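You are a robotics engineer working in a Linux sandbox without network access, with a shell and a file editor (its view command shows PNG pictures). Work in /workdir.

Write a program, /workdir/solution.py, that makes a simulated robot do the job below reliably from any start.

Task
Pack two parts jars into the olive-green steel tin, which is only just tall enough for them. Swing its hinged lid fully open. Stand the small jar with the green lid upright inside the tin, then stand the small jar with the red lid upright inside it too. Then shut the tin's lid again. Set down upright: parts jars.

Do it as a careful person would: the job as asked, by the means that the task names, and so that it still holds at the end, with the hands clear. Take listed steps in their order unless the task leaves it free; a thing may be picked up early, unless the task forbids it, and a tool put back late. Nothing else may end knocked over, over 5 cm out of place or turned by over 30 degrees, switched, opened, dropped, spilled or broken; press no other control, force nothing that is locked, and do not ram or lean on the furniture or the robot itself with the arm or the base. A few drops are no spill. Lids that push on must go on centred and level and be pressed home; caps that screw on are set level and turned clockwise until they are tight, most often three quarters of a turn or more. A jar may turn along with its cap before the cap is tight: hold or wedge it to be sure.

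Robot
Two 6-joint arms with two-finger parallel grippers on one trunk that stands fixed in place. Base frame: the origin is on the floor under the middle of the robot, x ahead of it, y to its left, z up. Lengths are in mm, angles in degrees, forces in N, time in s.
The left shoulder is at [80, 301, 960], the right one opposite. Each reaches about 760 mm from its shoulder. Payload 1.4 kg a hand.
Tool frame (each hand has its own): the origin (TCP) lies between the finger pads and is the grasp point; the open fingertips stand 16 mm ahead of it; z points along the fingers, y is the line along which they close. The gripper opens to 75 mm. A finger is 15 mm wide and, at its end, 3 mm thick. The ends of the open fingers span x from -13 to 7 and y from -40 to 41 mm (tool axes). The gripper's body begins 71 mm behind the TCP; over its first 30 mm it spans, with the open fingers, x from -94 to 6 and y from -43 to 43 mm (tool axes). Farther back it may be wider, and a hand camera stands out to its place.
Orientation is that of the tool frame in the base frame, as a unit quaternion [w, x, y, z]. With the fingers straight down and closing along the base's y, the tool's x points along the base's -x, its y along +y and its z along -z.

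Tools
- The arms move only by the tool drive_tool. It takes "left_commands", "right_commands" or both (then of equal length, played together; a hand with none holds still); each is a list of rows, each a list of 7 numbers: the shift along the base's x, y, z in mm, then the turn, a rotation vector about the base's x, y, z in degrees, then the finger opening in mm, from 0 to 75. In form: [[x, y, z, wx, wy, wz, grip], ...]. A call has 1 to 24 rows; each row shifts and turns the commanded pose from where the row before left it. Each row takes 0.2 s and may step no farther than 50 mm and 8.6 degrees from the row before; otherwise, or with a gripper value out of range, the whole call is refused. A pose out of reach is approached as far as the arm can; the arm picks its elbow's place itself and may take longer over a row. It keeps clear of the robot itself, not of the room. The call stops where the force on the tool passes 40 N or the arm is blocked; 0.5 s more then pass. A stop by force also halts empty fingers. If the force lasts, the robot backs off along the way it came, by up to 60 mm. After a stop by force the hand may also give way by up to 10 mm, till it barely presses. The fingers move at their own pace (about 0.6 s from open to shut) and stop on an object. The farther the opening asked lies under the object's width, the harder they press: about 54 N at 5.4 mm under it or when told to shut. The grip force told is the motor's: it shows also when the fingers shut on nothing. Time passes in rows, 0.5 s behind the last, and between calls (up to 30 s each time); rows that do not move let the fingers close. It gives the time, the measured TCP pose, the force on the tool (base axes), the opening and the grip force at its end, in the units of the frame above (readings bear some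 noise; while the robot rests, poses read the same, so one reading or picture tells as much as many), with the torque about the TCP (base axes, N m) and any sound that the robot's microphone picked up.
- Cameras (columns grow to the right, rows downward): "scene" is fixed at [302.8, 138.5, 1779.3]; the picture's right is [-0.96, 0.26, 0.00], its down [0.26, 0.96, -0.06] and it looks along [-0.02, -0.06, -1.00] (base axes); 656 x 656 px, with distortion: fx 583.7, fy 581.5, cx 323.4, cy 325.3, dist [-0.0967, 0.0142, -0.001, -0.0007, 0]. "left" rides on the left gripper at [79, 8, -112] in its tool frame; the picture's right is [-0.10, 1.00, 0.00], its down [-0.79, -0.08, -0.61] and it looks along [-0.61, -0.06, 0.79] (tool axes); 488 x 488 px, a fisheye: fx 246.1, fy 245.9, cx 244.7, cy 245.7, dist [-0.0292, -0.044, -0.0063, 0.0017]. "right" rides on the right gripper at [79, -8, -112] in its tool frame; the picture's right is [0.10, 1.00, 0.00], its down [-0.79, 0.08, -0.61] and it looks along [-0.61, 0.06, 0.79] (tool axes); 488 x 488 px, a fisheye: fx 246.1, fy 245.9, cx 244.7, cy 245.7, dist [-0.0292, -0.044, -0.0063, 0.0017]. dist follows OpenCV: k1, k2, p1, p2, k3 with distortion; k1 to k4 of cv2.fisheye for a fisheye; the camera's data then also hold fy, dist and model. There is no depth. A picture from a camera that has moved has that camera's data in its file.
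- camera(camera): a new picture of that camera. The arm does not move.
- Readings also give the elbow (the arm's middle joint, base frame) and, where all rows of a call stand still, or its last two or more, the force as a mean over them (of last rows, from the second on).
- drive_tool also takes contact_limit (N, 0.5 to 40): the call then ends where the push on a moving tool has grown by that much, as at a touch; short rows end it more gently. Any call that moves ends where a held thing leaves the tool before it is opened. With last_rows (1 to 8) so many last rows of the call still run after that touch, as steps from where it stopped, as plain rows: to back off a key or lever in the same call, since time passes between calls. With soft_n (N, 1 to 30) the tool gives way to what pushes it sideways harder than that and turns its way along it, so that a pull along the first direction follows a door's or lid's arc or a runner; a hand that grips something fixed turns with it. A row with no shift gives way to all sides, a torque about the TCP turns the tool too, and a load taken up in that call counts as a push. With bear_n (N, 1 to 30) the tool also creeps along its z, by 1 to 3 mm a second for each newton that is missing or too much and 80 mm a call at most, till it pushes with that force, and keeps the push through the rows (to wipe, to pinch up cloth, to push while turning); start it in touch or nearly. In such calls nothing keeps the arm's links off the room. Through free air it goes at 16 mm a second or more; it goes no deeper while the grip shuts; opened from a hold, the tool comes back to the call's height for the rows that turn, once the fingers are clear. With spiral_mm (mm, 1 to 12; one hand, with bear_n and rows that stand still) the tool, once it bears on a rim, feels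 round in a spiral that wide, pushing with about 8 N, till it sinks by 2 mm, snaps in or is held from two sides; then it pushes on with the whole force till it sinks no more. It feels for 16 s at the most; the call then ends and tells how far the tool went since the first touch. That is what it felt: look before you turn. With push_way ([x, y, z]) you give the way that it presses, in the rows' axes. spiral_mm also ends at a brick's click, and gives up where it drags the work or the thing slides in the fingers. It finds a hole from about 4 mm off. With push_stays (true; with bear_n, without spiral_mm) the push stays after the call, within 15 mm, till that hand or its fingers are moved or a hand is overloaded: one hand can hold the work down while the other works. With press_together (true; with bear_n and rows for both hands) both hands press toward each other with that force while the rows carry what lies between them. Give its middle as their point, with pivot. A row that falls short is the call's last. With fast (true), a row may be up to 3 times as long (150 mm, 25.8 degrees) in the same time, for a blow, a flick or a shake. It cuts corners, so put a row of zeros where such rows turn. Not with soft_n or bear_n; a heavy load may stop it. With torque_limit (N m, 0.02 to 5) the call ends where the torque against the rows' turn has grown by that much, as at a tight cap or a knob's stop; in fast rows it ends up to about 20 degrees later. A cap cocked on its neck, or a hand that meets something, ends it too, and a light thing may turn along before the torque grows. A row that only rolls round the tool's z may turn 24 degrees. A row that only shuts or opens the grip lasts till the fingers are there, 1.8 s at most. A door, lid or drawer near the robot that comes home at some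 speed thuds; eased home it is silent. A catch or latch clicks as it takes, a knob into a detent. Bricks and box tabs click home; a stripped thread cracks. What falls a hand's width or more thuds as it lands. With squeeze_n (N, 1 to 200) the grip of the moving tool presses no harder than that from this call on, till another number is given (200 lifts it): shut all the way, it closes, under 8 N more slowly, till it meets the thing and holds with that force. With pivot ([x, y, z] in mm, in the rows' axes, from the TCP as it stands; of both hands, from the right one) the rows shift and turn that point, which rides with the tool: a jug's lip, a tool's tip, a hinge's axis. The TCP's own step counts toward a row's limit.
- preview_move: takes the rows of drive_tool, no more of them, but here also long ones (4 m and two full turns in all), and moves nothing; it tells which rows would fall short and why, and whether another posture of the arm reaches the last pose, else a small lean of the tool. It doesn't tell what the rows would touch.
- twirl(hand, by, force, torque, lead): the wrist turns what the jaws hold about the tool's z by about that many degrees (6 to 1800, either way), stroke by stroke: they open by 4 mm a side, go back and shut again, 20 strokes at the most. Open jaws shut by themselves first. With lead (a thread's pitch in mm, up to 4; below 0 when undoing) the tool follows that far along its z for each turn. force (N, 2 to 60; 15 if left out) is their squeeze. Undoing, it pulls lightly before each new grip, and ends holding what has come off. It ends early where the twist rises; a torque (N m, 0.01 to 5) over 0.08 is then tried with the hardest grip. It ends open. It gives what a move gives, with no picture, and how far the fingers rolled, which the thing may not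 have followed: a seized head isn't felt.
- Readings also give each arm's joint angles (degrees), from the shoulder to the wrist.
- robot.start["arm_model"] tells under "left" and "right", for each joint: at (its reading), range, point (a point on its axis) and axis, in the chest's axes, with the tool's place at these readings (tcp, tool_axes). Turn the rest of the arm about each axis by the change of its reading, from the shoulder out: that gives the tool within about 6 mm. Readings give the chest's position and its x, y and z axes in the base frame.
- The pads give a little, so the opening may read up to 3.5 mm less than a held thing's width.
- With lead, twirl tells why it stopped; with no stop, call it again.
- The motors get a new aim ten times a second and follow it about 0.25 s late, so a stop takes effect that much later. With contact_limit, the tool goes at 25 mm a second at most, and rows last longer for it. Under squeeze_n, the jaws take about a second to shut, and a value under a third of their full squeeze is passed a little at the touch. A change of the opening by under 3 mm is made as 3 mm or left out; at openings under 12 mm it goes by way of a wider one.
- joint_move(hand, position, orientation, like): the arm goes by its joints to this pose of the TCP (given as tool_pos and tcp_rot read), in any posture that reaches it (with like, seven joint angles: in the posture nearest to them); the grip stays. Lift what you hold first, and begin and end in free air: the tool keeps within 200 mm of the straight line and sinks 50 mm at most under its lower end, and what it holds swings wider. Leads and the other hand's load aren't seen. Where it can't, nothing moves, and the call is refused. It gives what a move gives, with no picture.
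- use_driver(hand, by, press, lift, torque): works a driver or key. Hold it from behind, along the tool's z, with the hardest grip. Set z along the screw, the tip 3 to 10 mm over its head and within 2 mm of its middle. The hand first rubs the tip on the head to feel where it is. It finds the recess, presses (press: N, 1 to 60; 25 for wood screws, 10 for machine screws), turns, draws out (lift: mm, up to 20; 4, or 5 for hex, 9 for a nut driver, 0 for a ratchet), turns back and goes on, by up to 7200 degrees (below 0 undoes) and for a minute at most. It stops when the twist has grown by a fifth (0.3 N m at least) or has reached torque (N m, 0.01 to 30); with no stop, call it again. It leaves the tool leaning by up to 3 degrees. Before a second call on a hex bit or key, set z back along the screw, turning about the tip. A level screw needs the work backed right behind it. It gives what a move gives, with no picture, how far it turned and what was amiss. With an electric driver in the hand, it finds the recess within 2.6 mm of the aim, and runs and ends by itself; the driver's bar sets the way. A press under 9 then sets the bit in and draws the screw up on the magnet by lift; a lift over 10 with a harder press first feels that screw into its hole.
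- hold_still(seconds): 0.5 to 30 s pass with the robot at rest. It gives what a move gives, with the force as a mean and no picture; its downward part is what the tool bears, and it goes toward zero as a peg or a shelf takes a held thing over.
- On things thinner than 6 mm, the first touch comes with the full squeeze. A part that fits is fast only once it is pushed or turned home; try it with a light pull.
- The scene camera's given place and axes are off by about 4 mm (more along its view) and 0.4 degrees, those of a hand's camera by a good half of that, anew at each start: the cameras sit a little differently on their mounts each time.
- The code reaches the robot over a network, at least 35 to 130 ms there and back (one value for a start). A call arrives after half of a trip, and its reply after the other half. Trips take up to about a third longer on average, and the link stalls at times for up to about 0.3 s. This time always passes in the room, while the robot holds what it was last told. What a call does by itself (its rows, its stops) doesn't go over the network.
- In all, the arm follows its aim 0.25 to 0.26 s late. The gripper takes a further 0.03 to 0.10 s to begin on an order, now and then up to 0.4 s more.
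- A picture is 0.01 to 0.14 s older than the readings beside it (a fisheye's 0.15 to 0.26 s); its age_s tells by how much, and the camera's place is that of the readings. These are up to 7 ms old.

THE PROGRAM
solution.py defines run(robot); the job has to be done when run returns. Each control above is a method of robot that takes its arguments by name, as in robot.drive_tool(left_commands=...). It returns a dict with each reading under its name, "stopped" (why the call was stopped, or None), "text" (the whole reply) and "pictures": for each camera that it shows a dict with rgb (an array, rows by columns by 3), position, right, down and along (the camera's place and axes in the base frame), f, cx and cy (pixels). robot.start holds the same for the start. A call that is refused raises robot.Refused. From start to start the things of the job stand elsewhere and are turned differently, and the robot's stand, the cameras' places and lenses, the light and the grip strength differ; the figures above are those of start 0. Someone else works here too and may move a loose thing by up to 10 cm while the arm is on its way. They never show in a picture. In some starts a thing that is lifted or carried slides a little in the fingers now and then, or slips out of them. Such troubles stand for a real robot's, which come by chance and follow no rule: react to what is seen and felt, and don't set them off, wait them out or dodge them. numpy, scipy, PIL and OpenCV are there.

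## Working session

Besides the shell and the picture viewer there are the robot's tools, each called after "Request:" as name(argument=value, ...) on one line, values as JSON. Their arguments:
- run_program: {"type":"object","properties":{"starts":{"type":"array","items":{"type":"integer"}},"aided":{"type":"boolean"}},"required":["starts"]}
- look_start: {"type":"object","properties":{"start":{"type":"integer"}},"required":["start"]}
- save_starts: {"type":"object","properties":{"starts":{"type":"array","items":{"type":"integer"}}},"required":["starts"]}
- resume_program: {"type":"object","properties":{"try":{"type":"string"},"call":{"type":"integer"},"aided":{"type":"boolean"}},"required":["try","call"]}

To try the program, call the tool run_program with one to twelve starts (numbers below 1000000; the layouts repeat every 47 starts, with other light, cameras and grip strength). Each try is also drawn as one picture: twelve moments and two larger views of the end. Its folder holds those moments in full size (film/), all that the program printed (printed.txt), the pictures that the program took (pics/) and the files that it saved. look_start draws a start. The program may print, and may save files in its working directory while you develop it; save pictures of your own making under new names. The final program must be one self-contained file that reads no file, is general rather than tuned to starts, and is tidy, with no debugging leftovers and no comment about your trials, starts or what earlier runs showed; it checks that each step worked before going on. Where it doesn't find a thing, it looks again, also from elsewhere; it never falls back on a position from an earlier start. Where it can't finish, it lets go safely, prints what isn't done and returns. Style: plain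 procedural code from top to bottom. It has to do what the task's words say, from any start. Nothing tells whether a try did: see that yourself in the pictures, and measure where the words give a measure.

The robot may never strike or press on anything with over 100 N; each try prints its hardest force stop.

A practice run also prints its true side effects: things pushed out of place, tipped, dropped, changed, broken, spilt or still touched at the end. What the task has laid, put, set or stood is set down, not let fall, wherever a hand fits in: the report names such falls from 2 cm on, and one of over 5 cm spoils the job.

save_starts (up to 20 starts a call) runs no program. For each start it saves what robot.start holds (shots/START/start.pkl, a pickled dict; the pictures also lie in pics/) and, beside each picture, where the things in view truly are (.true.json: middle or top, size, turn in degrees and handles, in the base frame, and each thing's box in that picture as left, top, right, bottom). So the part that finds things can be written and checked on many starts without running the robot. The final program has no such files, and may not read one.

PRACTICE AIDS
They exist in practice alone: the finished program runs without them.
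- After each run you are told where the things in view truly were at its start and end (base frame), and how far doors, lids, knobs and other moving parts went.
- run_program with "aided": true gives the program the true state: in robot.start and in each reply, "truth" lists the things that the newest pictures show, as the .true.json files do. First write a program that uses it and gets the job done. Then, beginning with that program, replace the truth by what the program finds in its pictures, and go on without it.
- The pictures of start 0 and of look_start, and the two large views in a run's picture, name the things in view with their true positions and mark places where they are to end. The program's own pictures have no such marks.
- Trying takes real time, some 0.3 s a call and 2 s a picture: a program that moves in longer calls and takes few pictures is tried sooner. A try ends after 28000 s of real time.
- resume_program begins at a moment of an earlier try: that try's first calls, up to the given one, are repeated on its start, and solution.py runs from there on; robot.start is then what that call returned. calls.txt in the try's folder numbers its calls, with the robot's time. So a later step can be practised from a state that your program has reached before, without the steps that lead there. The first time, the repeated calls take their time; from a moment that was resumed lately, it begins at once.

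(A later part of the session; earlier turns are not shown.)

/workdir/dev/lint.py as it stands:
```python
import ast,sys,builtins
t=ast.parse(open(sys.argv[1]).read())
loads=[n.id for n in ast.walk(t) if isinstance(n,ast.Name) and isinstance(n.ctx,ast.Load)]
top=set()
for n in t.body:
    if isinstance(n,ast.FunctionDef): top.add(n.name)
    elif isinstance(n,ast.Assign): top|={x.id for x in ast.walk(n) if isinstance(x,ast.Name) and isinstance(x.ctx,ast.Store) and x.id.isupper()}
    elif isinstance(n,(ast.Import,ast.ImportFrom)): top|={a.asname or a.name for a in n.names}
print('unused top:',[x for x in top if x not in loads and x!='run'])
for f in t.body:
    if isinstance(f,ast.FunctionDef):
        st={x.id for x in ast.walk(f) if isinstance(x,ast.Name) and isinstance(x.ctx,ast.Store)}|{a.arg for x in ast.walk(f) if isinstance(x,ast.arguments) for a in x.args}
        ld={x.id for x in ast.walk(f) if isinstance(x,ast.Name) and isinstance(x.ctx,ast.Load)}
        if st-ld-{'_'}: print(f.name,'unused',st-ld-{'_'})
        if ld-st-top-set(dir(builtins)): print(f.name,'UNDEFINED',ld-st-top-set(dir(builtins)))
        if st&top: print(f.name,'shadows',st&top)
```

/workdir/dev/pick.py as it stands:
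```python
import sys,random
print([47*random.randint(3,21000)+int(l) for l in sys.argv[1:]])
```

View /workdir/pics/a.png

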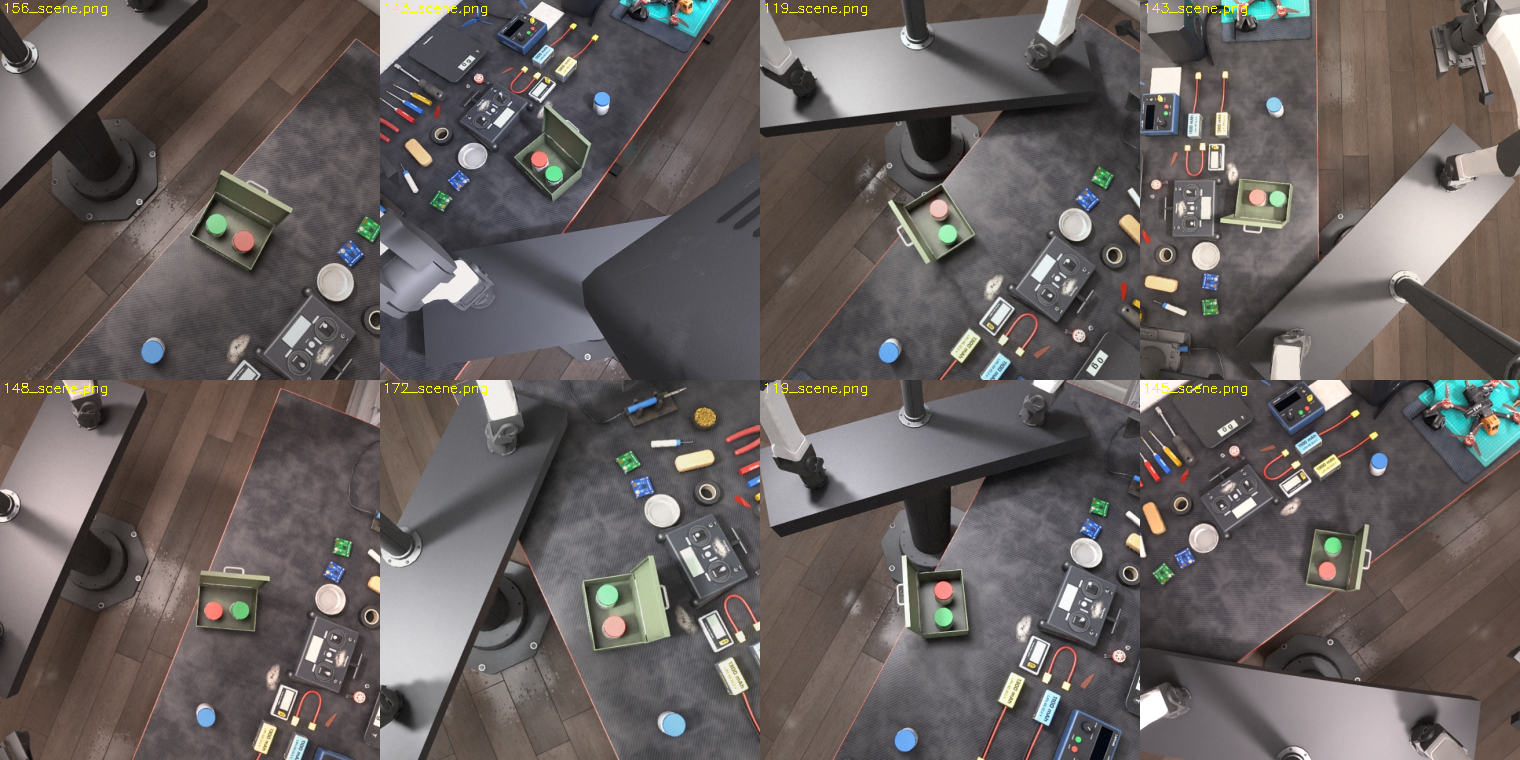

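```bash
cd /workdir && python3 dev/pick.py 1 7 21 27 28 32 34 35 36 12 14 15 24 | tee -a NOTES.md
```

```text
[41173, 168079, 675881, 313658, 8911, 87311, 768625, 99675, 218821, 356883, 11670, 666710, 502877]
```

Request:
run_program(starts=[41173,168079,675881,313658,8911,87311,768625,99675,218821])

```text
start 41173: the program ran to its end; ended at 313 s after 164 calls; force stops 0; side effects: none; picture: runs/051_start41173/film.png
truly, at the start (base frame, mm): battery tin lid middle [545.0, 69.0, 814.0], turned to -0.0 degrees (shut 0.0, open 100.0); M5 parts jar middle [636.0, -85.0, 777.0], turned -45.0 degrees; M3 parts jar middle [396.0, 156.0, 777.0], turned -45.0 degrees; red jar lid middle [396.0, 156.0, 802.0], turned -45.0 degrees; circuit board middle [421.0, 393.0, 756.0], turned -53.0 degrees; parts dish middle [483.0, 345.0, 762.0], turned -45.0 degrees; steel battery tin middle [550.0, 72.0, 781.0], turned -53.0 degrees; radio throttle stick middle [571.0, 297.0, 811.0], turned to -25.0 degrees (shut -25.0, open 25.0); circuit board middle [368.0, 446.0, 756.0], turned -39.0 degrees; radio yaw gimbal middle [580.0, 306.0, 788.0], turned to 0.0 degrees (shut -25.0, open 25.0); radio power button middle [609.0, 270.0, 792.0], slid to -0.0 (shut 0.0, open 2.0); radio arm switch middle [594.0, 337.0, 803.0], turned to -20.0 degrees (shut -20.0, open 20.0); radio controller middle [614.0, 275.0, 774.0], turned -45.0 degrees; radio pitch stick middle [645.0, 241.0, 814.0], turned to -0.0 degrees (shut -25.0, open 25.0); green jar lid middle [636.0, -85.0, 802.0], turned -45.0 degrees; radio roll gimbal middle [645.0, 241.0, 788.0], turned to 0.0 degrees (shut -25.0, open 25.0)
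truly, at the end (base frame, mm): battery tin lid middle [549.0, 69.0, 814.0], turned to -0.0 degrees (shut 0.0, open 100.0); steel battery tin top [554.0, 72.0, 752.0], turned -51.0 degrees; circuit board middle [368.0, 446.0, 756.0], turned -39.0 degrees; circuit board middle [421.0, 393.0, 756.0], turned -53.0 degrees; solder wire tube middle [455.0, 537.0, 757.0], turned 25.0 degrees; parts dish middle [483.0, 345.0, 762.0], turned -45.0 degrees; nail brush middle [520.0, 499.0, 767.0], turned 35.0 degrees; radio throttle stick middle [571.0, 297.0, 811.0], turned to -25.0 degrees (shut -25.0, open 25.0); insulating tape middle [573.0, 432.0, 759.0], turned -45.0 degrees; radio arm switch middle [594.0, 337.0, 803.0], turned to -20.0 degrees (shut -20.0, open 20.0); radio yaw gimbal middle [580.0, 306.0, 788.0], turned to 0.0 degrees (shut -25.0, open 25.0); radio power button middle [609.0, 270.0, 792.0], slid to -0.0 (shut 0.0, open 2.0)
truly, parts that move: battery tin lid turns from 0 (shut) to 100 (open) degrees: -0 at the start, -0 to 97.7 on the way, -0 at the end; radio throttle stick turns from -25 (shut) to 25 (open) degrees: -25 at the start, -25 to -25 on the way, -25 at the end; radio yaw gimbal turns from -25 (shut) to 25 (open) degrees: 0 at the start, 0 to 0 on the way, 0 at the end; radio power button slides from 0 (shut) to 2 (open) mm: -0 at the start, -0 to -0 on the way, -0 at the end; radio arm switch turns from -20 (shut) to 20 (open) degrees: -20 at the start, -20 to -20 on the way, -20 at the end; radio pitch stick turns from -25 (shut) to 25 (open) degrees: -0 at the start, -0 to -0 on the way, -0 at the end; radio roll gimbal turns from -25 (shut) to 25 (open) degrees: 0 at the start, 0 to 0 on the way, 0 at the end; brass wool slides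 from 0 (shut) to 7 (open) mm: -0 at the start, -0 to -0 on the way, -0 at the end
Done: both jars stand in the tin and its lid is shut.

start 168079: the program ran to its end; ended at 319 s after 173 calls; force stops 0; side effects: none; picture: runs/051_start168079/film.png
truly, at the start (base frame, mm): battery tin lid middle [527.0, 51.0, 814.0], turned to -0.0 degrees (shut 0.0, open 100.0); M5 parts jar middle [641.0, -80.0, 777.0], turned -45.0 degrees; M3 parts jar middle [401.0, 161.0, 777.0], turned -45.0 degrees; red jar lid middle [401.0, 161.0, 802.0], turned -45.0 degrees; steel battery tin middle [533.0, 50.0, 781.0], turned -100.0 degrees; radio throttle stick middle [571.0, 297.0, 811.0], turned to -25.0 degrees (shut -25.0, open 25.0); parts dish middle [483.0, 345.0, 762.0], turned -45.0 degrees; circuit board middle [421.0, 393.0, 756.0], turned -53.0 degrees; radio yaw gimbal middle [580.0, 306.0, 788.0], turned to 0.0 degrees (shut -25.0, open 25.0); radio power button middle [609.0, 270.0, 792.0], slid to -0.0 (shut 0.0, open 2.0); radio pitch stick middle [645.0, 241.0, 814.0], turned to -0.0 degrees (shut -25.0, open 25.0); radio controller middle [614.0, 275.0, 774.0], turned -45.0 degrees; circuit board middle [368.0, 446.0, 756.0], turned -39.0 degrees; radio roll gimbal middle [645.0, 241.0, 788.0], turned to 0.0 degrees (shut -25.0, open 25.0); green jar lid middle [641.0, -80.0, 802.0], turned -45.0 degrees; radio beeper switch middle [676.0, 255.0, 803.0], turned to -20.0 degrees (shut -20.0, open 20.0)
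truly, at the end (base frame, mm): battery tin lid middle [525.0, 48.0, 814.0], turned to -0.0 degrees (shut 0.0, open 100.0); steel battery tin top [531.0, 47.0, 752.0], turned -101.0 degrees; circuit board middle [368.0, 446.0, 756.0], turned -39.0 degrees; circuit board middle [421.0, 393.0, 756.0], turned -53.0 degrees; parts dish middle [483.0, 345.0, 762.0], turned -45.0 degrees; radio throttle stick middle [571.0, 297.0, 811.0], turned to -25.0 degrees (shut -25.0, open 25.0); radio yaw gimbal middle [580.0, 306.0, 788.0], turned to 0.0 degrees (shut -25.0, open 25.0); radio power button middle [609.0, 270.0, 792.0], slid to -0.0 (shut 0.0, open 2.0)
truly, parts that move: battery tin lid turns from 0 (shut) to 100 (open) degrees: -0 at the start, -0 to 98.7 on the way, -0 at the end; radio throttle stick turns from -25 (shut) to 25 (open) degrees: -25 at the start, -25 to -25 on the way, -25 at the end; radio yaw gimbal turns from -25 (shut) to 25 (open) degrees: 0 at the start, 0 to 0 on the way, 0 at the end; radio power button slides from 0 (shut) to 2 (open) mm: -0 at the start, -0 to -0 on the way, -0 at the end; radio pitch stick turns from -25 (shut) to 25 (open) degrees: -0 at the start, -0 to -0 on the way, -0 at the end; radio roll gimbal turns from -25 (shut) to 25 (open) degrees: 0 at the start, 0 to 0 on the way, 0 at the end; radio beeper switch turns from -20 (shut) to 20 (open) degrees: -20 at the start, -20 to -20 on the way, -20 at the end; soldering station switch turns from -20 (shut) to 20 (open) degrees: -20 at the start, -20 to -20 on the way, -20 at the end
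Done: both jars stand in the tin and its lid is shut.

start 675881: the program ran to its end; ended at 260 s after 144 calls; force stops 0; side effects: none; picture: runs/051_start675881/film.png
truly, at the start (base frame, mm): battery tin lid middle [440.0, 11.0, 814.0], turned to -0.0 degrees (shut 0.0, open 100.0); M5 parts jar middle [536.0, -97.0, 777.0], turned -45.0 degrees; M3 parts jar middle [296.0, 143.0, 777.0], turned -45.0 degrees; red jar lid middle [296.0, 143.0, 802.0], turned -45.0 degrees; steel battery tin middle [441.0, 5.0, 781.0], turned -171.0 degrees; green jar lid middle [536.0, -97.0, 802.0], turned -45.0 degrees; radio throttle stick middle [536.0, 262.0, 811.0], turned to -25.0 degrees (shut -25.0, open 25.0); parts dish middle [447.0, 309.0, 762.0], turned -45.0 degrees; circuit board middle [385.0, 357.0, 756.0], turned -53.0 degrees; radio yaw gimbal middle [544.0, 270.0, 788.0], turned to 0.0 degrees (shut -25.0, open 25.0); circuit board middle [332.0, 410.0, 756.0], turned -39.0 degrees; radio power button middle [574.0, 235.0, 792.0], slid to -0.0 (shut 0.0, open 2.0); radio controller middle [579.0, 240.0, 774.0], turned -45.0 degrees; radio pitch stick middle [609.0, 205.0, 814.0], turned to -0.0 degrees (shut -25.0, open 25.0); blue jar lid middle [628.0, -161.0, 802.0], turned -45.0 degrees; radio roll gimbal middle [609.0, 205.0, 788.0], turned to 0.0 degrees (shut -25.0, open 25.0)
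truly, at the end (base frame, mm): battery tin lid middle [428.0, 16.0, 814.0], turned to -0.0 degrees (shut 0.0, open 100.0); M5 parts jar middle [466.0, 17.0, 779.0], turned -148.0 degrees; steel battery tin top [429.0, 10.0, 752.0], turned -172.0 degrees; M3 parts jar middle [403.0, 7.0, 779.0], turned 83.0 degrees; circuit board middle [332.0, 410.0, 756.0], turned -39.0 degrees; soldering iron middle [348.0, 589.0, 790.0], turned 45.0 degrees; circuit board middle [385.0, 357.0, 756.0], turned -53.0 degrees; solder wire tube middle [419.0, 501.0, 757.0], turned 25.0 degrees; iron stand middle [339.0, 580.0, 775.0], turned -45.0 degrees; nail brush middle [484.0, 463.0, 767.0], turned 35.0 degrees; soldering iron cord middle [178.0, 612.0, 756.0]; parts dish middle [447.0, 309.0, 762.0], turned -45.0 degrees; brass wool middle [477.0, 598.0, 769.0], slid to -0.0 (shut 0.0, open 7.0); brass wool tip cleaner middle [477.0, 598.0, 761.0], turned -45.0 degrees; insulating tape middle [537.0, 396.0, 759.0], turned -45.0 degrees; radio throttle stick middle [536.0, 262.0, 811.0], turned to -25.0 degrees (shut -25.0, open 25.0)
truly, parts that move: battery tin lid turns from 0 (shut) to 100 (open) degrees: -0 at the start, -0 to 100 on the way, -0 at the end; radio throttle stick turns from -25 (shut) to 25 (open) degrees: -25 at the start, -25 to -25 on the way, -25 at the end; radio yaw gimbal turns from -25 (shut) to 25 (open) degrees: 0 at the start, 0 to 0 on the way, 0 at the end; radio power button slides from 0 (shut) to 2 (open) mm: -0 at the start, -0 to -0 on the way, -0 at the end; radio pitch stick turns from -25 (shut) to 25 (open) degrees: -0 at the start, -0 to -0 on the way, -0 at the end; radio roll gimbal turns from -25 (shut) to 25 (open) degrees: 0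 at the start, 0 to 0 on the way, 0 at the end; soldering station switch turns from -20 (shut) to 20 (open) degrees: -20 at the start, -20 to -20 on the way, -20 at the end; brass wool slides from 0 (shut) to 7 (open) mm: -0 at the start, -0 to -0 on the way, -0 at the end
Done: both jars stand in the tin and its lid is shut.

start 313658: the program ran to its end; ended at 351 s after 199 calls; force stops 0; side effects: none; picture: runs/051_start313658/film.png
truly, at the start (base frame, mm): battery tin lid middle [604.0, -146.0, 814.0], turned to -0.0 degrees (shut 0.0, open 100.0); M5 parts jar middle [656.0, -288.0, 777.0], turned -45.0 degrees; M3 parts jar middle [416.0, -48.0, 777.0], turned -45.0 degrees; red jar lid middle [416.0, -48.0, 802.0], turned -45.0 degrees; radio throttle stick middle [536.0, 191.0, 811.0], turned to -25.0 degrees (shut -25.0, open 25.0); parts dish middle [448.0, 238.0, 762.0], turned -45.0 degrees; circuit board middle [385.0, 286.0, 756.0], turned -53.0 degrees; steel battery tin middle [603.0, -152.0, 781.0], turned 169.0 degrees; radio yaw gimbal middle [544.0, 199.0, 788.0], turned to 0.0 degrees (shut -25.0, open 25.0); radio power button middle [574.0, 164.0, 792.0], slid to -0.0 (shut 0.0, open 2.0); circuit board middle [332.0, 339.0, 756.0], turned -39.0 degrees; green jar lid middle [656.0, -288.0, 802.0], turned -45.0 degrees; radio controller middle [579.0, 169.0, 774.0], turned -45.0 degrees; radio pitch stick middle [610.0, 134.0, 814.0], turned to -0.0 degrees (shut -25.0, open 25.0); radio roll gimbal middle [610.0, 134.0, 788.0], turned to 0.0 degrees (shut -25.0, open 25.0)
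truly, at the end (base frame, mm): battery tin lid middle [601.0, -144.0, 814.0], turned to -0.0 degrees (shut 0.0, open 100.0); M3 parts jar middle [625.0, -140.0, 779.0], turned 18.0 degrees; soldering iron middle [348.0, 518.0, 790.0], turned 45.0 degrees; iron stand middle [339.0, 509.0, 775.0], turned -45.0 degrees; soldering iron cord middle [178.0, 541.0, 756.0]; circuit board middle [332.0, 339.0, 756.0], turned -39.0 degrees; solder wire tube middle [420.0, 431.0, 757.0], turned 25.0 degrees; circuit board middle [385.0, 286.0, 756.0], turned -53.0 degrees; nail brush middle [484.0, 392.0, 767.0], turned 35.0 degrees; brass wool middle [477.0, 527.0, 769.0], slid to -0.0 (shut 0.0, open 7.0); soldering station middle [339.0, 693.0, 785.0], turned -45.0 degrees; brass wool tip cleaner middle [477.0, 527.0, 761.0], turned -45.0 degrees; parts dish middle [448.0, 238.0, 762.0], turned -45.0 degrees; insulating tape middle [537.0, 325.0, 759.0], turned -45.0 degrees; radio throttle stick middle [536.0, 191.0, 811.0], turned to -25.0 degrees (shut -25.0, open 25.0); radio yaw gimbal middle [544.0, 199.0, 788.0], turned to 0.0 degrees (shut -25.0, open 25.0)
truly, parts that move: battery tin lid turns from 0 (shut) to 100 (open) degrees: -0 at the start, -0 to 99 on the way, -0 at the end; radio throttle stick turns from -25 (shut) to 25 (open) degrees: -25 at the start, -25 to -25 on the way, -25 at the end; radio yaw gimbal turns from -25 (shut) to 25 (open) degrees: 0 at the start, 0 to 0 on the way, 0 at the end; radio power button slides from 0 (shut) to 2 (open) mm: -0 at the start, -0 to -0 on the way, -0 at the end; radio pitch stick turns from -25 (shut) to 25 (open) degrees: -0 at the start, -0 to -0 on the way, -0 at the end; radio roll gimbal turns from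 -25 (shut) to 25 (open) degrees: 0 at the start, 0 to 0 on the way, 0 at the end; brass wool slides from 0 (shut) to 7 (open) mm: -0 at the start, -0 to -0 on the way, -0 at the end; radio beeper switch turns from -20 (shut) to 20 (open) degrees: -20 at the start, -20 to -20 on the way, -20 at the end
Done: both jars stand in the tin and its lid is shut.

start 8911: the program ran to its end; ended at 306 s after 164 calls; force stops 0; side effects: none; picture: runs/051_start8911/film.png
truly, at the start (base frame, mm): battery tin lid middle [516.0, -31.0, 814.0], turned to -0.0 degrees (shut 0.0, open 100.0); M5 parts jar middle [692.0, -100.0, 777.0], turned -45.0 degrees; M3 parts jar middle [451.0, 140.0, 777.0], turned -45.0 degrees; red jar lid middle [451.0, 140.0, 802.0], turned -45.0 degrees; steel battery tin middle [515.0, -37.0, 781.0], turned 177.0 degrees; circuit board middle [421.0, 322.0, 756.0], turned -53.0 degrees; parts dish middle [483.0, 274.0, 762.0], turned -45.0 degrees; radio throttle stick middle [571.0, 227.0, 811.0], turned to -25.0 degrees (shut -25.0, open 25.0); circuit board middle [368.0, 375.0, 756.0], turned -39.0 degrees; radio yaw gimbal middle [580.0, 235.0, 788.0], turned to 0.0 degrees (shut -25.0, open 25.0); radio power button middle [609.0, 200.0, 792.0], slid to -0.0 (shut 0.0, open 2.0); radio arm switch middle [594.0, 266.0, 803.0], turned to -20.0 degrees (shut -20.0, open 20.0); green jar lid middle [692.0, -100.0, 802.0], turned -45.0 degrees; radio controller middle [614.0, 204.0, 774.0], turned -45.0 degrees; radio pitch stick middle [645.0, 170.0, 814.0], turned to -0.0 degrees (shut -25.0, open 25.0)
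truly, at the end (base frame, mm): battery tin lid middle [509.0, -33.0, 814.0], turned to -0.0 degrees (shut 0.0, open 100.0); steel battery tin top [509.0, -39.0, 752.0], turned 175.0 degrees; circuit board middle [368.0, 375.0, 756.0], turned -39.0 degrees; soldering iron cord middle [213.0, 576.0, 756.0]; solder wire tube middle [455.0, 466.0, 757.0], turned 25.0 degrees; circuit board middle [421.0, 322.0, 756.0], turned -53.0 degrees; nail brush middle [520.0, 428.0, 767.0], turned 35.0 degrees; parts dish middle [483.0, 274.0, 762.0], turned -45.0 degrees; insulating tape middle [573.0, 361.0, 759.0], turned -45.0 degrees; radio throttle stick middle [571.0, 227.0, 811.0], turned to -25.0 degrees (shut -25.0, open 25.0); radio arm switch middle [594.0, 266.0, 803.0], turned to -20.0 degrees (shut -20.0, open 20.0); radio yaw gimbal middle [580.0, 235.0, 788.0], turned to 0.0 degrees (shut -25.0, open 25.0)
truly, parts that move: battery tin lid turns from 0 (shut) to 100 (open) degrees: -0 at the start, -0 to 99 on the way, -0 at the end; radio throttle stick turns from -25 (shut) to 25 (open) degrees: -25 at the start, -25 to -25 on the way, -25 at the end; radio yaw gimbal turns from -25 (shut) to 25 (open) degrees: 0 at the start, 0 to 0 on the way, 0 at the end; radio power button slides from 0 (shut) to 2 (open) mm: -0 at the start, -0 to -0 on the way, -0 at the end; radio arm switch turns from -20 (shut) to 20 (open) degrees: -20 at the start, -20 to -20 on the way, -20 at the end; radio pitch stick turns from -25 (shut) to 25 (open) degrees: -0 at the start, -0 to -0 on the way, -0 at the end; soldering station switch turns from -20 (shut) to 20 (open) degrees: -20 at the start, -20 to -20 on the way, -20 at the end; soldering temperature dial turns from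 -125 (shut) to 125 (open) degrees: -125 at the start, -125 to -125 on the way, -125 at the end
Done: both jars stand in the tin and its lid is shut.

start 87311: the program ran to its end; ended at 249 s after 125 calls; force stops 0; side effects: none; picture: runs/051_start87311/film.png
truly, at the start (base frame, mm): battery tin lid middle [388.0, 53.0, 814.0], turned to -0.0 degrees (shut 0.0, open 100.0); M5 parts jar middle [526.0, -88.0, 777.0], turned -45.0 degrees; M3 parts jar middle [286.0, 153.0, 777.0], turned -45.0 degrees; red jar lid middle [286.0, 153.0, 802.0], turned -45.0 degrees; steel battery tin middle [384.0, 57.0, 781.0], turned 44.0 degrees; circuit board middle [385.0, 357.0, 756.0], turned -53.0 degrees; parts dish middle [448.0, 309.0, 762.0], turned -45.0 degrees; green jar lid middle [526.0, -88.0, 802.0], turned -45.0 degrees; circuit board middle [332.0, 410.0, 756.0], turned -39.0 degrees; radio yaw gimbal middle [544.0, 270.0, 788.0], turned to 0.0 degrees (shut -25.0, open 25.0); radio power button middle [574.0, 235.0, 792.0], slid to -0.0 (shut 0.0, open 2.0); radio controller middle [579.0, 239.0, 774.0], turned -45.0 degrees; radio pitch stick middle [610.0, 205.0, 814.0], turned to -0.0 degrees (shut -25.0, open 25.0); radio roll gimbal middle [610.0, 205.0, 788.0], turned to 0.0 degrees (shut -25.0, open 25.0); blue jar lid middle [618.0, -151.0, 802.0], turned -45.0 degrees; insulating tape middle [537.0, 396.0, 759.0], turned -45.0 degrees
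truly, at the end (base frame, mm): battery tin lid middle [386.0, 56.0, 814.0], turned to -0.0 degrees (shut 0.0, open 100.0); circuit board middle [332.0, 410.0, 756.0], turned -39.0 degrees; soldering iron middle [348.0, 588.0, 790.0], turned 45.0 degrees; circuit board middle [385.0, 357.0, 756.0], turned -53.0 degrees; solder wire tube middle [420.0, 501.0, 757.0], turned 25.0 degrees; iron stand middle [339.0, 580.0, 775.0], turned -45.0 degrees; nail brush middle [484.0, 463.0, 767.0], turned 35.0 degrees; soldering iron cord middle [178.0, 612.0, 756.0]; parts dish middle [448.0, 309.0, 762.0], turned -45.0 degrees; brass wool middle [477.0, 598.0, 769.0], slid to -0.0 (shut 0.0, open 7.0); brass wool tip cleaner middle [477.0, 598.0, 761.0], turned -45.0 degrees; insulating tape middle [537.0, 396.0, 759.0], turned -45.0 degrees; soldering temperature dial middle [307.0, 762.0, 828.0], turned to -125.0 degrees (shut -125.0, open 125.0); radio throttle stick middle [536.0, 262.0, 811.0], turned to -25.0 degrees (shut -25.0, open 25.0); radio yaw gimbal middle [544.0, 270.0, 788.0], turned to 0.0 degrees (shut -25.0, open 25.0); soldering station middle [339.0, 764.0, 785.0], turned -45.0 degrees
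truly, parts that move: battery tin lid turns from 0 (shut) to 100 (open) degrees: -0 at the start, -0 to 100 on the way, -0 at the end; radio yaw gimbal turns from -25 (shut) to 25 (open) degrees: 0 at the start, 0 to 0 on the way, 0 at the end; radio power button slides from 0 (shut) to 2 (open) mm: -0 at the start, -0 to -0 on the way, -0 at the end; radio pitch stick turns from -25 (shut) to 25 (open) degrees: -0 at the start, -0 to -0 on the way, -0 at the end; radio roll gimbal turns from -25 (shut) to 25 (open) degrees: 0 at the start, 0 to 0 on the way, 0 at the end; soldering station switch turns from -20 (shut) to 20 (open) degrees: -20 at the start, -20 to -20 on the way, -20 at the end; brass wool slides from 0 (shut) to 7 (open) mm: -0 at the start, -0 to -0 on the way, -0 at the end; radio throttle stick turns from -25 (shut) to 25 (open) degrees: -25 at the start, -25 to -25 on the way, -25 at the end
Done: both jars stand in the tin and its lid is shut.

start 768625: the program ran to its end; ended at 334 s after 176 calls; force stops 0; side effects: none; picture: runs/051_start768625/film.png
truly, at the start (base frame, mm): battery tin lid middle [513.0, 81.0, 814.0], turned to -0.0 degrees (shut 0.0, open 100.0); M5 parts jar middle [603.0, -94.0, 777.0], turned -45.0 degrees; M3 parts jar middle [363.0, 147.0, 777.0], turned -45.0 degrees; red jar lid middle [363.0, 147.0, 802.0], turned -45.0 degrees; steel battery tin middle [518.0, 82.0, 781.0], turned -84.0 degrees; circuit board middle [456.0, 357.0, 756.0], turned -53.0 degrees; parts dish middle [518.0, 309.0, 762.0], turned -45.0 degrees; circuit board middle [403.0, 410.0, 756.0], turned -39.0 degrees; radio throttle stick middle [607.0, 262.0, 811.0], turned to -25.0 degrees (shut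 -25.0, open 25.0); green jar lid middle [603.0, -94.0, 802.0], turned -45.0 degrees; radio yaw gimbal middle [615.0, 270.0, 788.0], turned to 0.0 degrees (shut -25.0, open 25.0); radio power button middle [645.0, 235.0, 792.0], slid to -0.0 (shut 0.0, open 2.0); radio arm switch middle [630.0, 302.0, 803.0], turned to -20.0 degrees (shut -20.0, open 20.0); radio controller middle [649.0, 240.0, 774.0], turned -45.0 degrees; radio pitch stick middle [680.0, 205.0, 814.0], turned to -0.0 degrees (shut -25.0, open 25.0); radio roll gimbal middle [680.0, 205.0, 788.0], turned to 0.0 degrees (shut -25.0, open 25.0)
truly, at the end (base frame, mm): battery tin lid middle [512.0, 80.0, 814.0], turned to -0.0 degrees (shut 0.0, open 100.0); steel battery tin top [518.0, 80.0, 752.0], turned -86.0 degrees; circuit board middle [403.0, 410.0, 756.0], turned -39.0 degrees; soldering iron middle [419.0, 589.0, 790.0], turned 45.0 degrees; soldering iron cord middle [249.0, 612.0, 756.0]; iron stand middle [410.0, 580.0, 775.0], turned -45.0 degrees; circuit board middle [456.0, 357.0, 756.0], turned -53.0 degrees; solder wire tube middle [490.0, 501.0, 757.0], turned 25.0 degrees; soldering station switch middle [411.0, 720.0, 833.0], turned to -20.0 degrees (shut -20.0, open 20.0); nail brush middle [555.0, 463.0, 767.0], turned 35.0 degrees; parts dish middle [518.0, 309.0, 762.0], turned -45.0 degrees; soldering temperature dial middle [377.0, 762.0, 828.0], turned to -125.0 degrees (shut -125.0, open 125.0); brass wool middle [548.0, 598.0, 769.0], slid to -0.0 (shut 0.0, open 7.0); brass wool tip cleaner middle [548.0, 598.0, 761.0], turned -45.0 degrees; soldering station middle [410.0, 764.0, 785.0], turned -45.0 degrees; insulating tape middle [608.0, 396.0, 759.0], turned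 -45.0 degrees
truly, parts that move: battery tin lid turns from 0 (shut) to 100 (open) degrees: -0 at the start, -0 to 100 on the way, -0 at the end; radio throttle stick turns from -25 (shut) to 25 (open) degrees: -25 at the start, -25 to -25 on the way, -25 at the end; radio yaw gimbal turns from -25 (shut) to 25 (open) degrees: 0 at the start, 0 to 0 on the way, 0 at the end; radio power button slides from 0 (shut) to 2 (open) mm: -0 at the start, -0 to -0 on the way, -0 at the end; radio arm switch turns from -20 (shut) to 20 (open) degrees: -20 at the start, -20 to -20 on the way, -20 at the end; radio pitch stick turns from -25 (shut) to 25 (open) degrees: -0 at the start, -0 to -0 on the way, -0 at the end; radio roll gimbal turns from -25 (shut) to 25 (open) degrees: 0 at the start, 0 to 0 on the way, 0 at the end; soldering station switch turns from -20 (shut) to 20 (open) degrees: -20 at the start, -20 to -20 on the way, -20 at the end
Done: both jars stand in the tin and its lid is shut.

start 99675: the program ran to its end; ended at 337 s after 198 calls; force stops 0; side effects: none; picture: runs/051_start99675/film.png
truly, at the start (base frame, mm): battery tin lid middle [545.0, -97.0, 814.0], turned to -0.0 degrees (shut 0.0, open 100.0); M5 parts jar middle [624.0, -185.0, 777.0], turned -45.0 degrees; M3 parts jar middle [383.0, 55.0, 777.0], turned -45.0 degrees; red jar lid middle [383.0, 55.0, 802.0], turned -45.0 degrees; steel battery tin middle [542.0, -102.0, 781.0], turned 143.0 degrees; radio throttle stick middle [536.0, 262.0, 811.0], turned to -25.0 degrees (shut -25.0, open 25.0); green jar lid middle [624.0, -185.0, 802.0], turned -45.0 degrees; parts dish middle [447.0, 309.0, 762.0], turned -45.0 degrees; circuit board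 middle [385.0, 357.0, 756.0], turned -53.0 degrees; radio yaw gimbal middle [544.0, 270.0, 788.0], turned to 0.0 degrees (shut -25.0, open 25.0); radio power button middle [574.0, 235.0, 792.0], slid to -0.0 (shut 0.0, open 2.0); radio pitch stick middle [609.0, 205.0, 814.0], turned to -0.0 degrees (shut -25.0, open 25.0); radio controller middle [579.0, 240.0, 774.0], turned -45.0 degrees; radio arm switch middle [559.0, 302.0, 803.0], turned to -20.0 degrees (shut -20.0, open 20.0); radio roll gimbal middle [609.0, 205.0, 788.0], turned to 0.0 degrees (shut -25.0, open 25.0); circuit board middle [332.0, 410.0, 756.0], turned -39.0 degrees
truly, at the end (base frame, mm): battery tin lid middle [541.0, -98.0, 814.0], turned to -0.0 degrees (shut 0.0, open 100.0); steel battery tin top [538.0, -102.0, 752.0], turned 142.0 degrees; M3 parts jar middle [513.0, -82.0, 779.0], turned -43.0 degrees; soldering iron middle [348.0, 589.0, 790.0], turned 45.0 degrees; circuit board middle [332.0, 410.0, 756.0], turned -39.0 degrees; iron stand middle [339.0, 580.0, 775.0], turned -45.0 degrees; solder wire tube middle [419.0, 501.0, 757.0], turned 25.0 degrees; circuit board middle [385.0, 357.0, 756.0], turned -53.0 degrees; soldering iron cord middle [178.0, 612.0, 756.0]; nail brush middle [484.0, 463.0, 767.0], turned 35.0 degrees; parts dish middle [447.0, 309.0, 762.0], turned -45.0 degrees; brass wool middle [477.0, 598.0, 769.0], slid to -0.0 (shut 0.0, open 7.0); brass wool tip cleaner middle [477.0, 598.0, 761.0], turned -45.0 degrees; insulating tape middle [537.0, 396.0, 759.0], turned -45.0 degrees; radio throttle stick middle [536.0, 262.0, 811.0], turned to -25.0 degrees (shut -25.0, open 25.0); radio arm switch middle [559.0, 302.0, 803.0], turned to -20.0 degrees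 (shut -20.0, open 20.0)
truly, parts that move: battery tin lid turns from 0 (shut) to 100 (open) degrees: -0 at the start, -0 to 99.7 on the way, -0 at the end; radio throttle stick turns from -25 (shut) to 25 (open) degrees: -25 at the start, -25 to -25 on the way, -25 at the end; radio yaw gimbal turns from -25 (shut) to 25 (open) degrees: 0 at the start, 0 to 0 on the way, 0 at the end; radio power button slides from 0 (shut) to 2 (open) mm: -0 at the start, -0 to -0 on the way, -0 at the end; radio pitch stick turns from -25 (shut) to 25 (open) degrees: -0 at the start, -0 to -0 on the way, -0 at the end; radio arm switch turns from -20 (shut) to 20 (open) degrees: -20 at the start, -20 to -20 on the way, -20 at the end; radio roll gimbal turns from -25 (shut) to 25 (open) degrees: 0 at the start, 0 to 0 on the way, 0 at the end; brass wool slides from 0 (shut) to 7 (open) mm: -0 at the start, -0 to -0 on the way, -0 at the end
Done: both jars stand in the tin and its lid is shut.

start 218821: the program ran to its end; ended at 197 s after 113 calls; force stops 0; side effects: none; picture: runs/051_start218821/film.png
truly, at the start (base frame, mm): battery tin lid middle [373.0, 165.0, 814.0], turned to -0.0 degrees (shut 0.0, open 100.0); M5 parts jar middle [449.0, -11.0, 777.0], turned -45.0 degrees; steel battery tin top [375.0, 170.0, 752.0], turned -22.0 degrees; M3 parts jar middle [209.0, 230.0, 777.0], turned -45.0 degrees; red jar lid middle [209.0, 230.0, 802.0], turned -45.0 degrees; circuit board middle [350.0, 392.0, 756.0], turned -53.0 degrees; blue jar lid middle [541.0, -74.0, 802.0], turned -45.0 degrees; parts dish middle [412.0, 344.0, 762.0], turned -45.0 degrees; circuit board middle [297.0, 445.0, 756.0], turned -39.0 degrees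; M2 parts jar middle [541.0, -74.0, 777.0], turned -45.0 degrees; steel battery tin middle [375.0, 170.0, 781.0], turned -22.0 degrees; radio throttle stick middle [501.0, 297.0, 811.0], turned to -25.0 degrees (shut -25.0, open 25.0); green jar lid middle [449.0, -11.0, 802.0], turned -45.0 degrees; radio yaw gimbal middle [509.0, 305.0, 788.0], turned to 0.0 degrees (shut -25.0, open 25.0); radio arm switch middle [524.0, 337.0, 803.0], turned to -20.0 degrees (shut -20.0, open 20.0); radio power button middle [539.0, 270.0, 792.0], slid to -0.0 (shut 0.0, open 2.0)
truly, at the end (base frame, mm): battery tin lid middle [374.0, 171.0, 814.0], turned to -0.0 degrees (shut 0.0, open 100.0); circuit board middle [297.0, 445.0, 756.0], turned -39.0 degrees; circuit board middle [350.0, 392.0, 756.0], turned -53.0 degrees; soldering iron middle [313.0, 624.0, 790.0], turned 45.0 degrees; solder wire tube middle [384.0, 537.0, 757.0], turned 25.0 degrees; parts dish middle [412.0, 344.0, 762.0], turned -45.0 degrees; iron stand middle [304.0, 615.0, 775.0], turned -45.0 degrees; nail brush middle [449.0, 499.0, 767.0], turned 35.0 degrees; radio throttle stick middle [501.0, 297.0, 811.0], turned to -25.0 degrees (shut -25.0, open 25.0); soldering iron cord middle [143.0, 647.0, 756.0]; radio arm switch middle [524.0, 337.0, 803.0], turned to -20.0 degrees (shut -20.0, open 20.0); insulating tape middle [502.0, 431.0, 759.0], turned -45.0 degrees; radio yaw gimbal middle [509.0, 305.0, 788.0], turned to 0.0 degrees (shut -25.0, open 25.0); brass wool middle [442.0, 633.0, 769.0], slid to -0.0 (shut 0.0, open 7.0); brass wool tip cleaner middle [442.0, 633.0, 761.0], turned -45.0 degrees; steel battery tin middle [376.0, 177.0, 781.0], turned -20.0 degrees
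truly, parts that move: battery tin lid turns from 0 (shut) to 100 (open) degrees: -0 at the start, -0 to 98.2 on the way, -0 at the end; radio throttle stick turns from -25 (shut) to 25 (open) degrees: -25 at the start, -25 to -25 on the way, -25 at the end; radio yaw gimbal turns from -25 (shut) to 25 (open) degrees: 0 at the start, 0 to 0 on the way, 0 at the end; radio arm switch turns from -20 (shut) to 20 (open) degrees: -20 at the start, -20 to -20 on the way, -20 at the end; radio power button slides from 0 (shut) to 2 (open) mm: -0 at the start, -0 to -0 on the way, -0 at the end; radio pitch stick turns from -25 (shut) to 25 (open) degrees: -0 at the start, -0 to -0 on the way, -0 at the end; radio roll gimbal turns from -25 (shut) to 25 (open) degrees: 0 at the start, 0 to 0 on the way, 0 at the end; radio beeper switch turns from -20 (shut) to 20 (open) degrees: -20 at the start, -20 to -20 on the way, -20 at the end
Done: both jars stand in the tin and its lid is shut.
```

```bash
cd /workdir && cat dev/final.sh && cp solution.py /tmp/dev_v12b.py && dev/final.sh && python3 dev/lint.py solution.py; awk 'length>120' solution.py | head; wc -l solution.py; grep -n "LOG\|open(\|pickle\|truth" solution.py | head -20; ls runs | tail -30
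```

```text
#!/bin/sh
# final build: sources without LOG lines
cd /workdir && cat src/[a-e]_*.py | grep -v '^ *LOG(' | python3 -c "
import sys,re
print(re.sub(r'\n{4,}', '\n\n\n', sys.stdin.read()).rstrip())" > ${1:-solution.py} && python3 -c "exec(open('${1:-solution.py}').read())"
unused top: []
send_rows UNDEFINED {'options'}
1656 solution.py
047_start538887
047_start539572
047_start610653
047_start807685
048_start11023
048_start278932
048_start492702
048_start501586
049_start11023
049_start26
049_start30
049_start501586
049_start68314
050_start177826
050_start275248
050_start309184
050_start433628
050_start468639
050_start505302
050_start539853
050_start567891
051_start168079
051_start218821
051_start313658
051_start41173
051_start675881
051_start768625
051_start87311
051_start8911
051_start99675
```

```bash
cd /workdir && python3 dev/brief.py runs/051_* 2>&1 | cut -c1-220 | head -120
```

```text
051_start168079 . S pin@57 led@66 . S pin@98 led@111 . S [NOTE transfer green right 0.67 stand_in_tin 40.00] gri43.2@147 low43.2@167 . S [NOTE transfer red right 0.25 stand_in_tin 30.00] gri44.9@208 low44.9@224 . S pin@2
051_start218821 . S pin@29 led@43 . S [NOTE transfer green left 0.29 stand_in_tin 15.00] gri44.5@77 low44.5@92 . S [NOTE transfer red left 1.34 stand_in_tin -15.00] gri44.8@126 low44.8@141 . S pin@174 led@186 . S END 196
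051_start313658 . S pin@56 led@70 . S pin@107 led@120 . S [NOTE transfer green right 0.90 stand_in_tin 45.00] gri44.9@154 tin?0.83/0.30@163.2 . S low43.5@188 jar?0.68@192.9 . S [NOTE transfer red right 0.77 stand_in_tin 
051_start41173 . S pin@56 led@62 . S pin@96 led@111 . S [NOTE transfer green right 0.91 stand_in_tin 45.00] gri44.3@143 low44.3@164 . S [NOTE transfer red left 0.10 stand_in_tin 15.00] gri45.0@202 low45.0@218 . S pin@251
051_start675881 . S pin@39 led@48 . S pin@77 led@93 . S [NOTE transfer green right 0.90 stand_in_tin 45.00] gri44.4@127 jar?0.59@136.8 tin?0.92/0.30@136.8 low44.4@146 . S [NOTE transfer red left 0.09 stand_in_tin 15.00] 
051_start768625 . S pin@56 led@63 . S pin@103 led@117 . S [NOTE transfer green right 0.46 stand_in_tin 30.00] gri44.2@154 low44.2@171 . S [NOTE transfer red left 0.22 stand_in_tin 20.00] gri43.7@211 low43.7@236 . S tin?0
051_start87311 . S pin@40 led@58 . S [NOTE transfer green right 0.29 stand_in_tin 15.00] gri43.2@91 . S low43.2@125 . S [NOTE transfer red left 1.83 stand_in_tin 50.00] gri43.8@165 low43.8@186 jar?0.59@191.4 . S pin@222 
051_start8911 . S pin@58 led@66 . S pin@94 led@109 . S [NOTE transfer green right 1.19 stand_in_tin 50.00] gri43.1@141 low43.1@161 . S [NOTE transfer red left 0.12 stand_in_tin 20.00] gri44.0@203 low44.0@219 . S pin@250 
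051_start99675 . S pin@52 led@65 . S pin@105 led@120 . S [NOTE transfer green right 0.59 stand_in_tin 45.00] gri43.5@156 low43.5@178 . S [NOTE transfer red right 0.15 stand_in_tin 20.00] gri44.9@216 low44.9@237 . S pin@2
```

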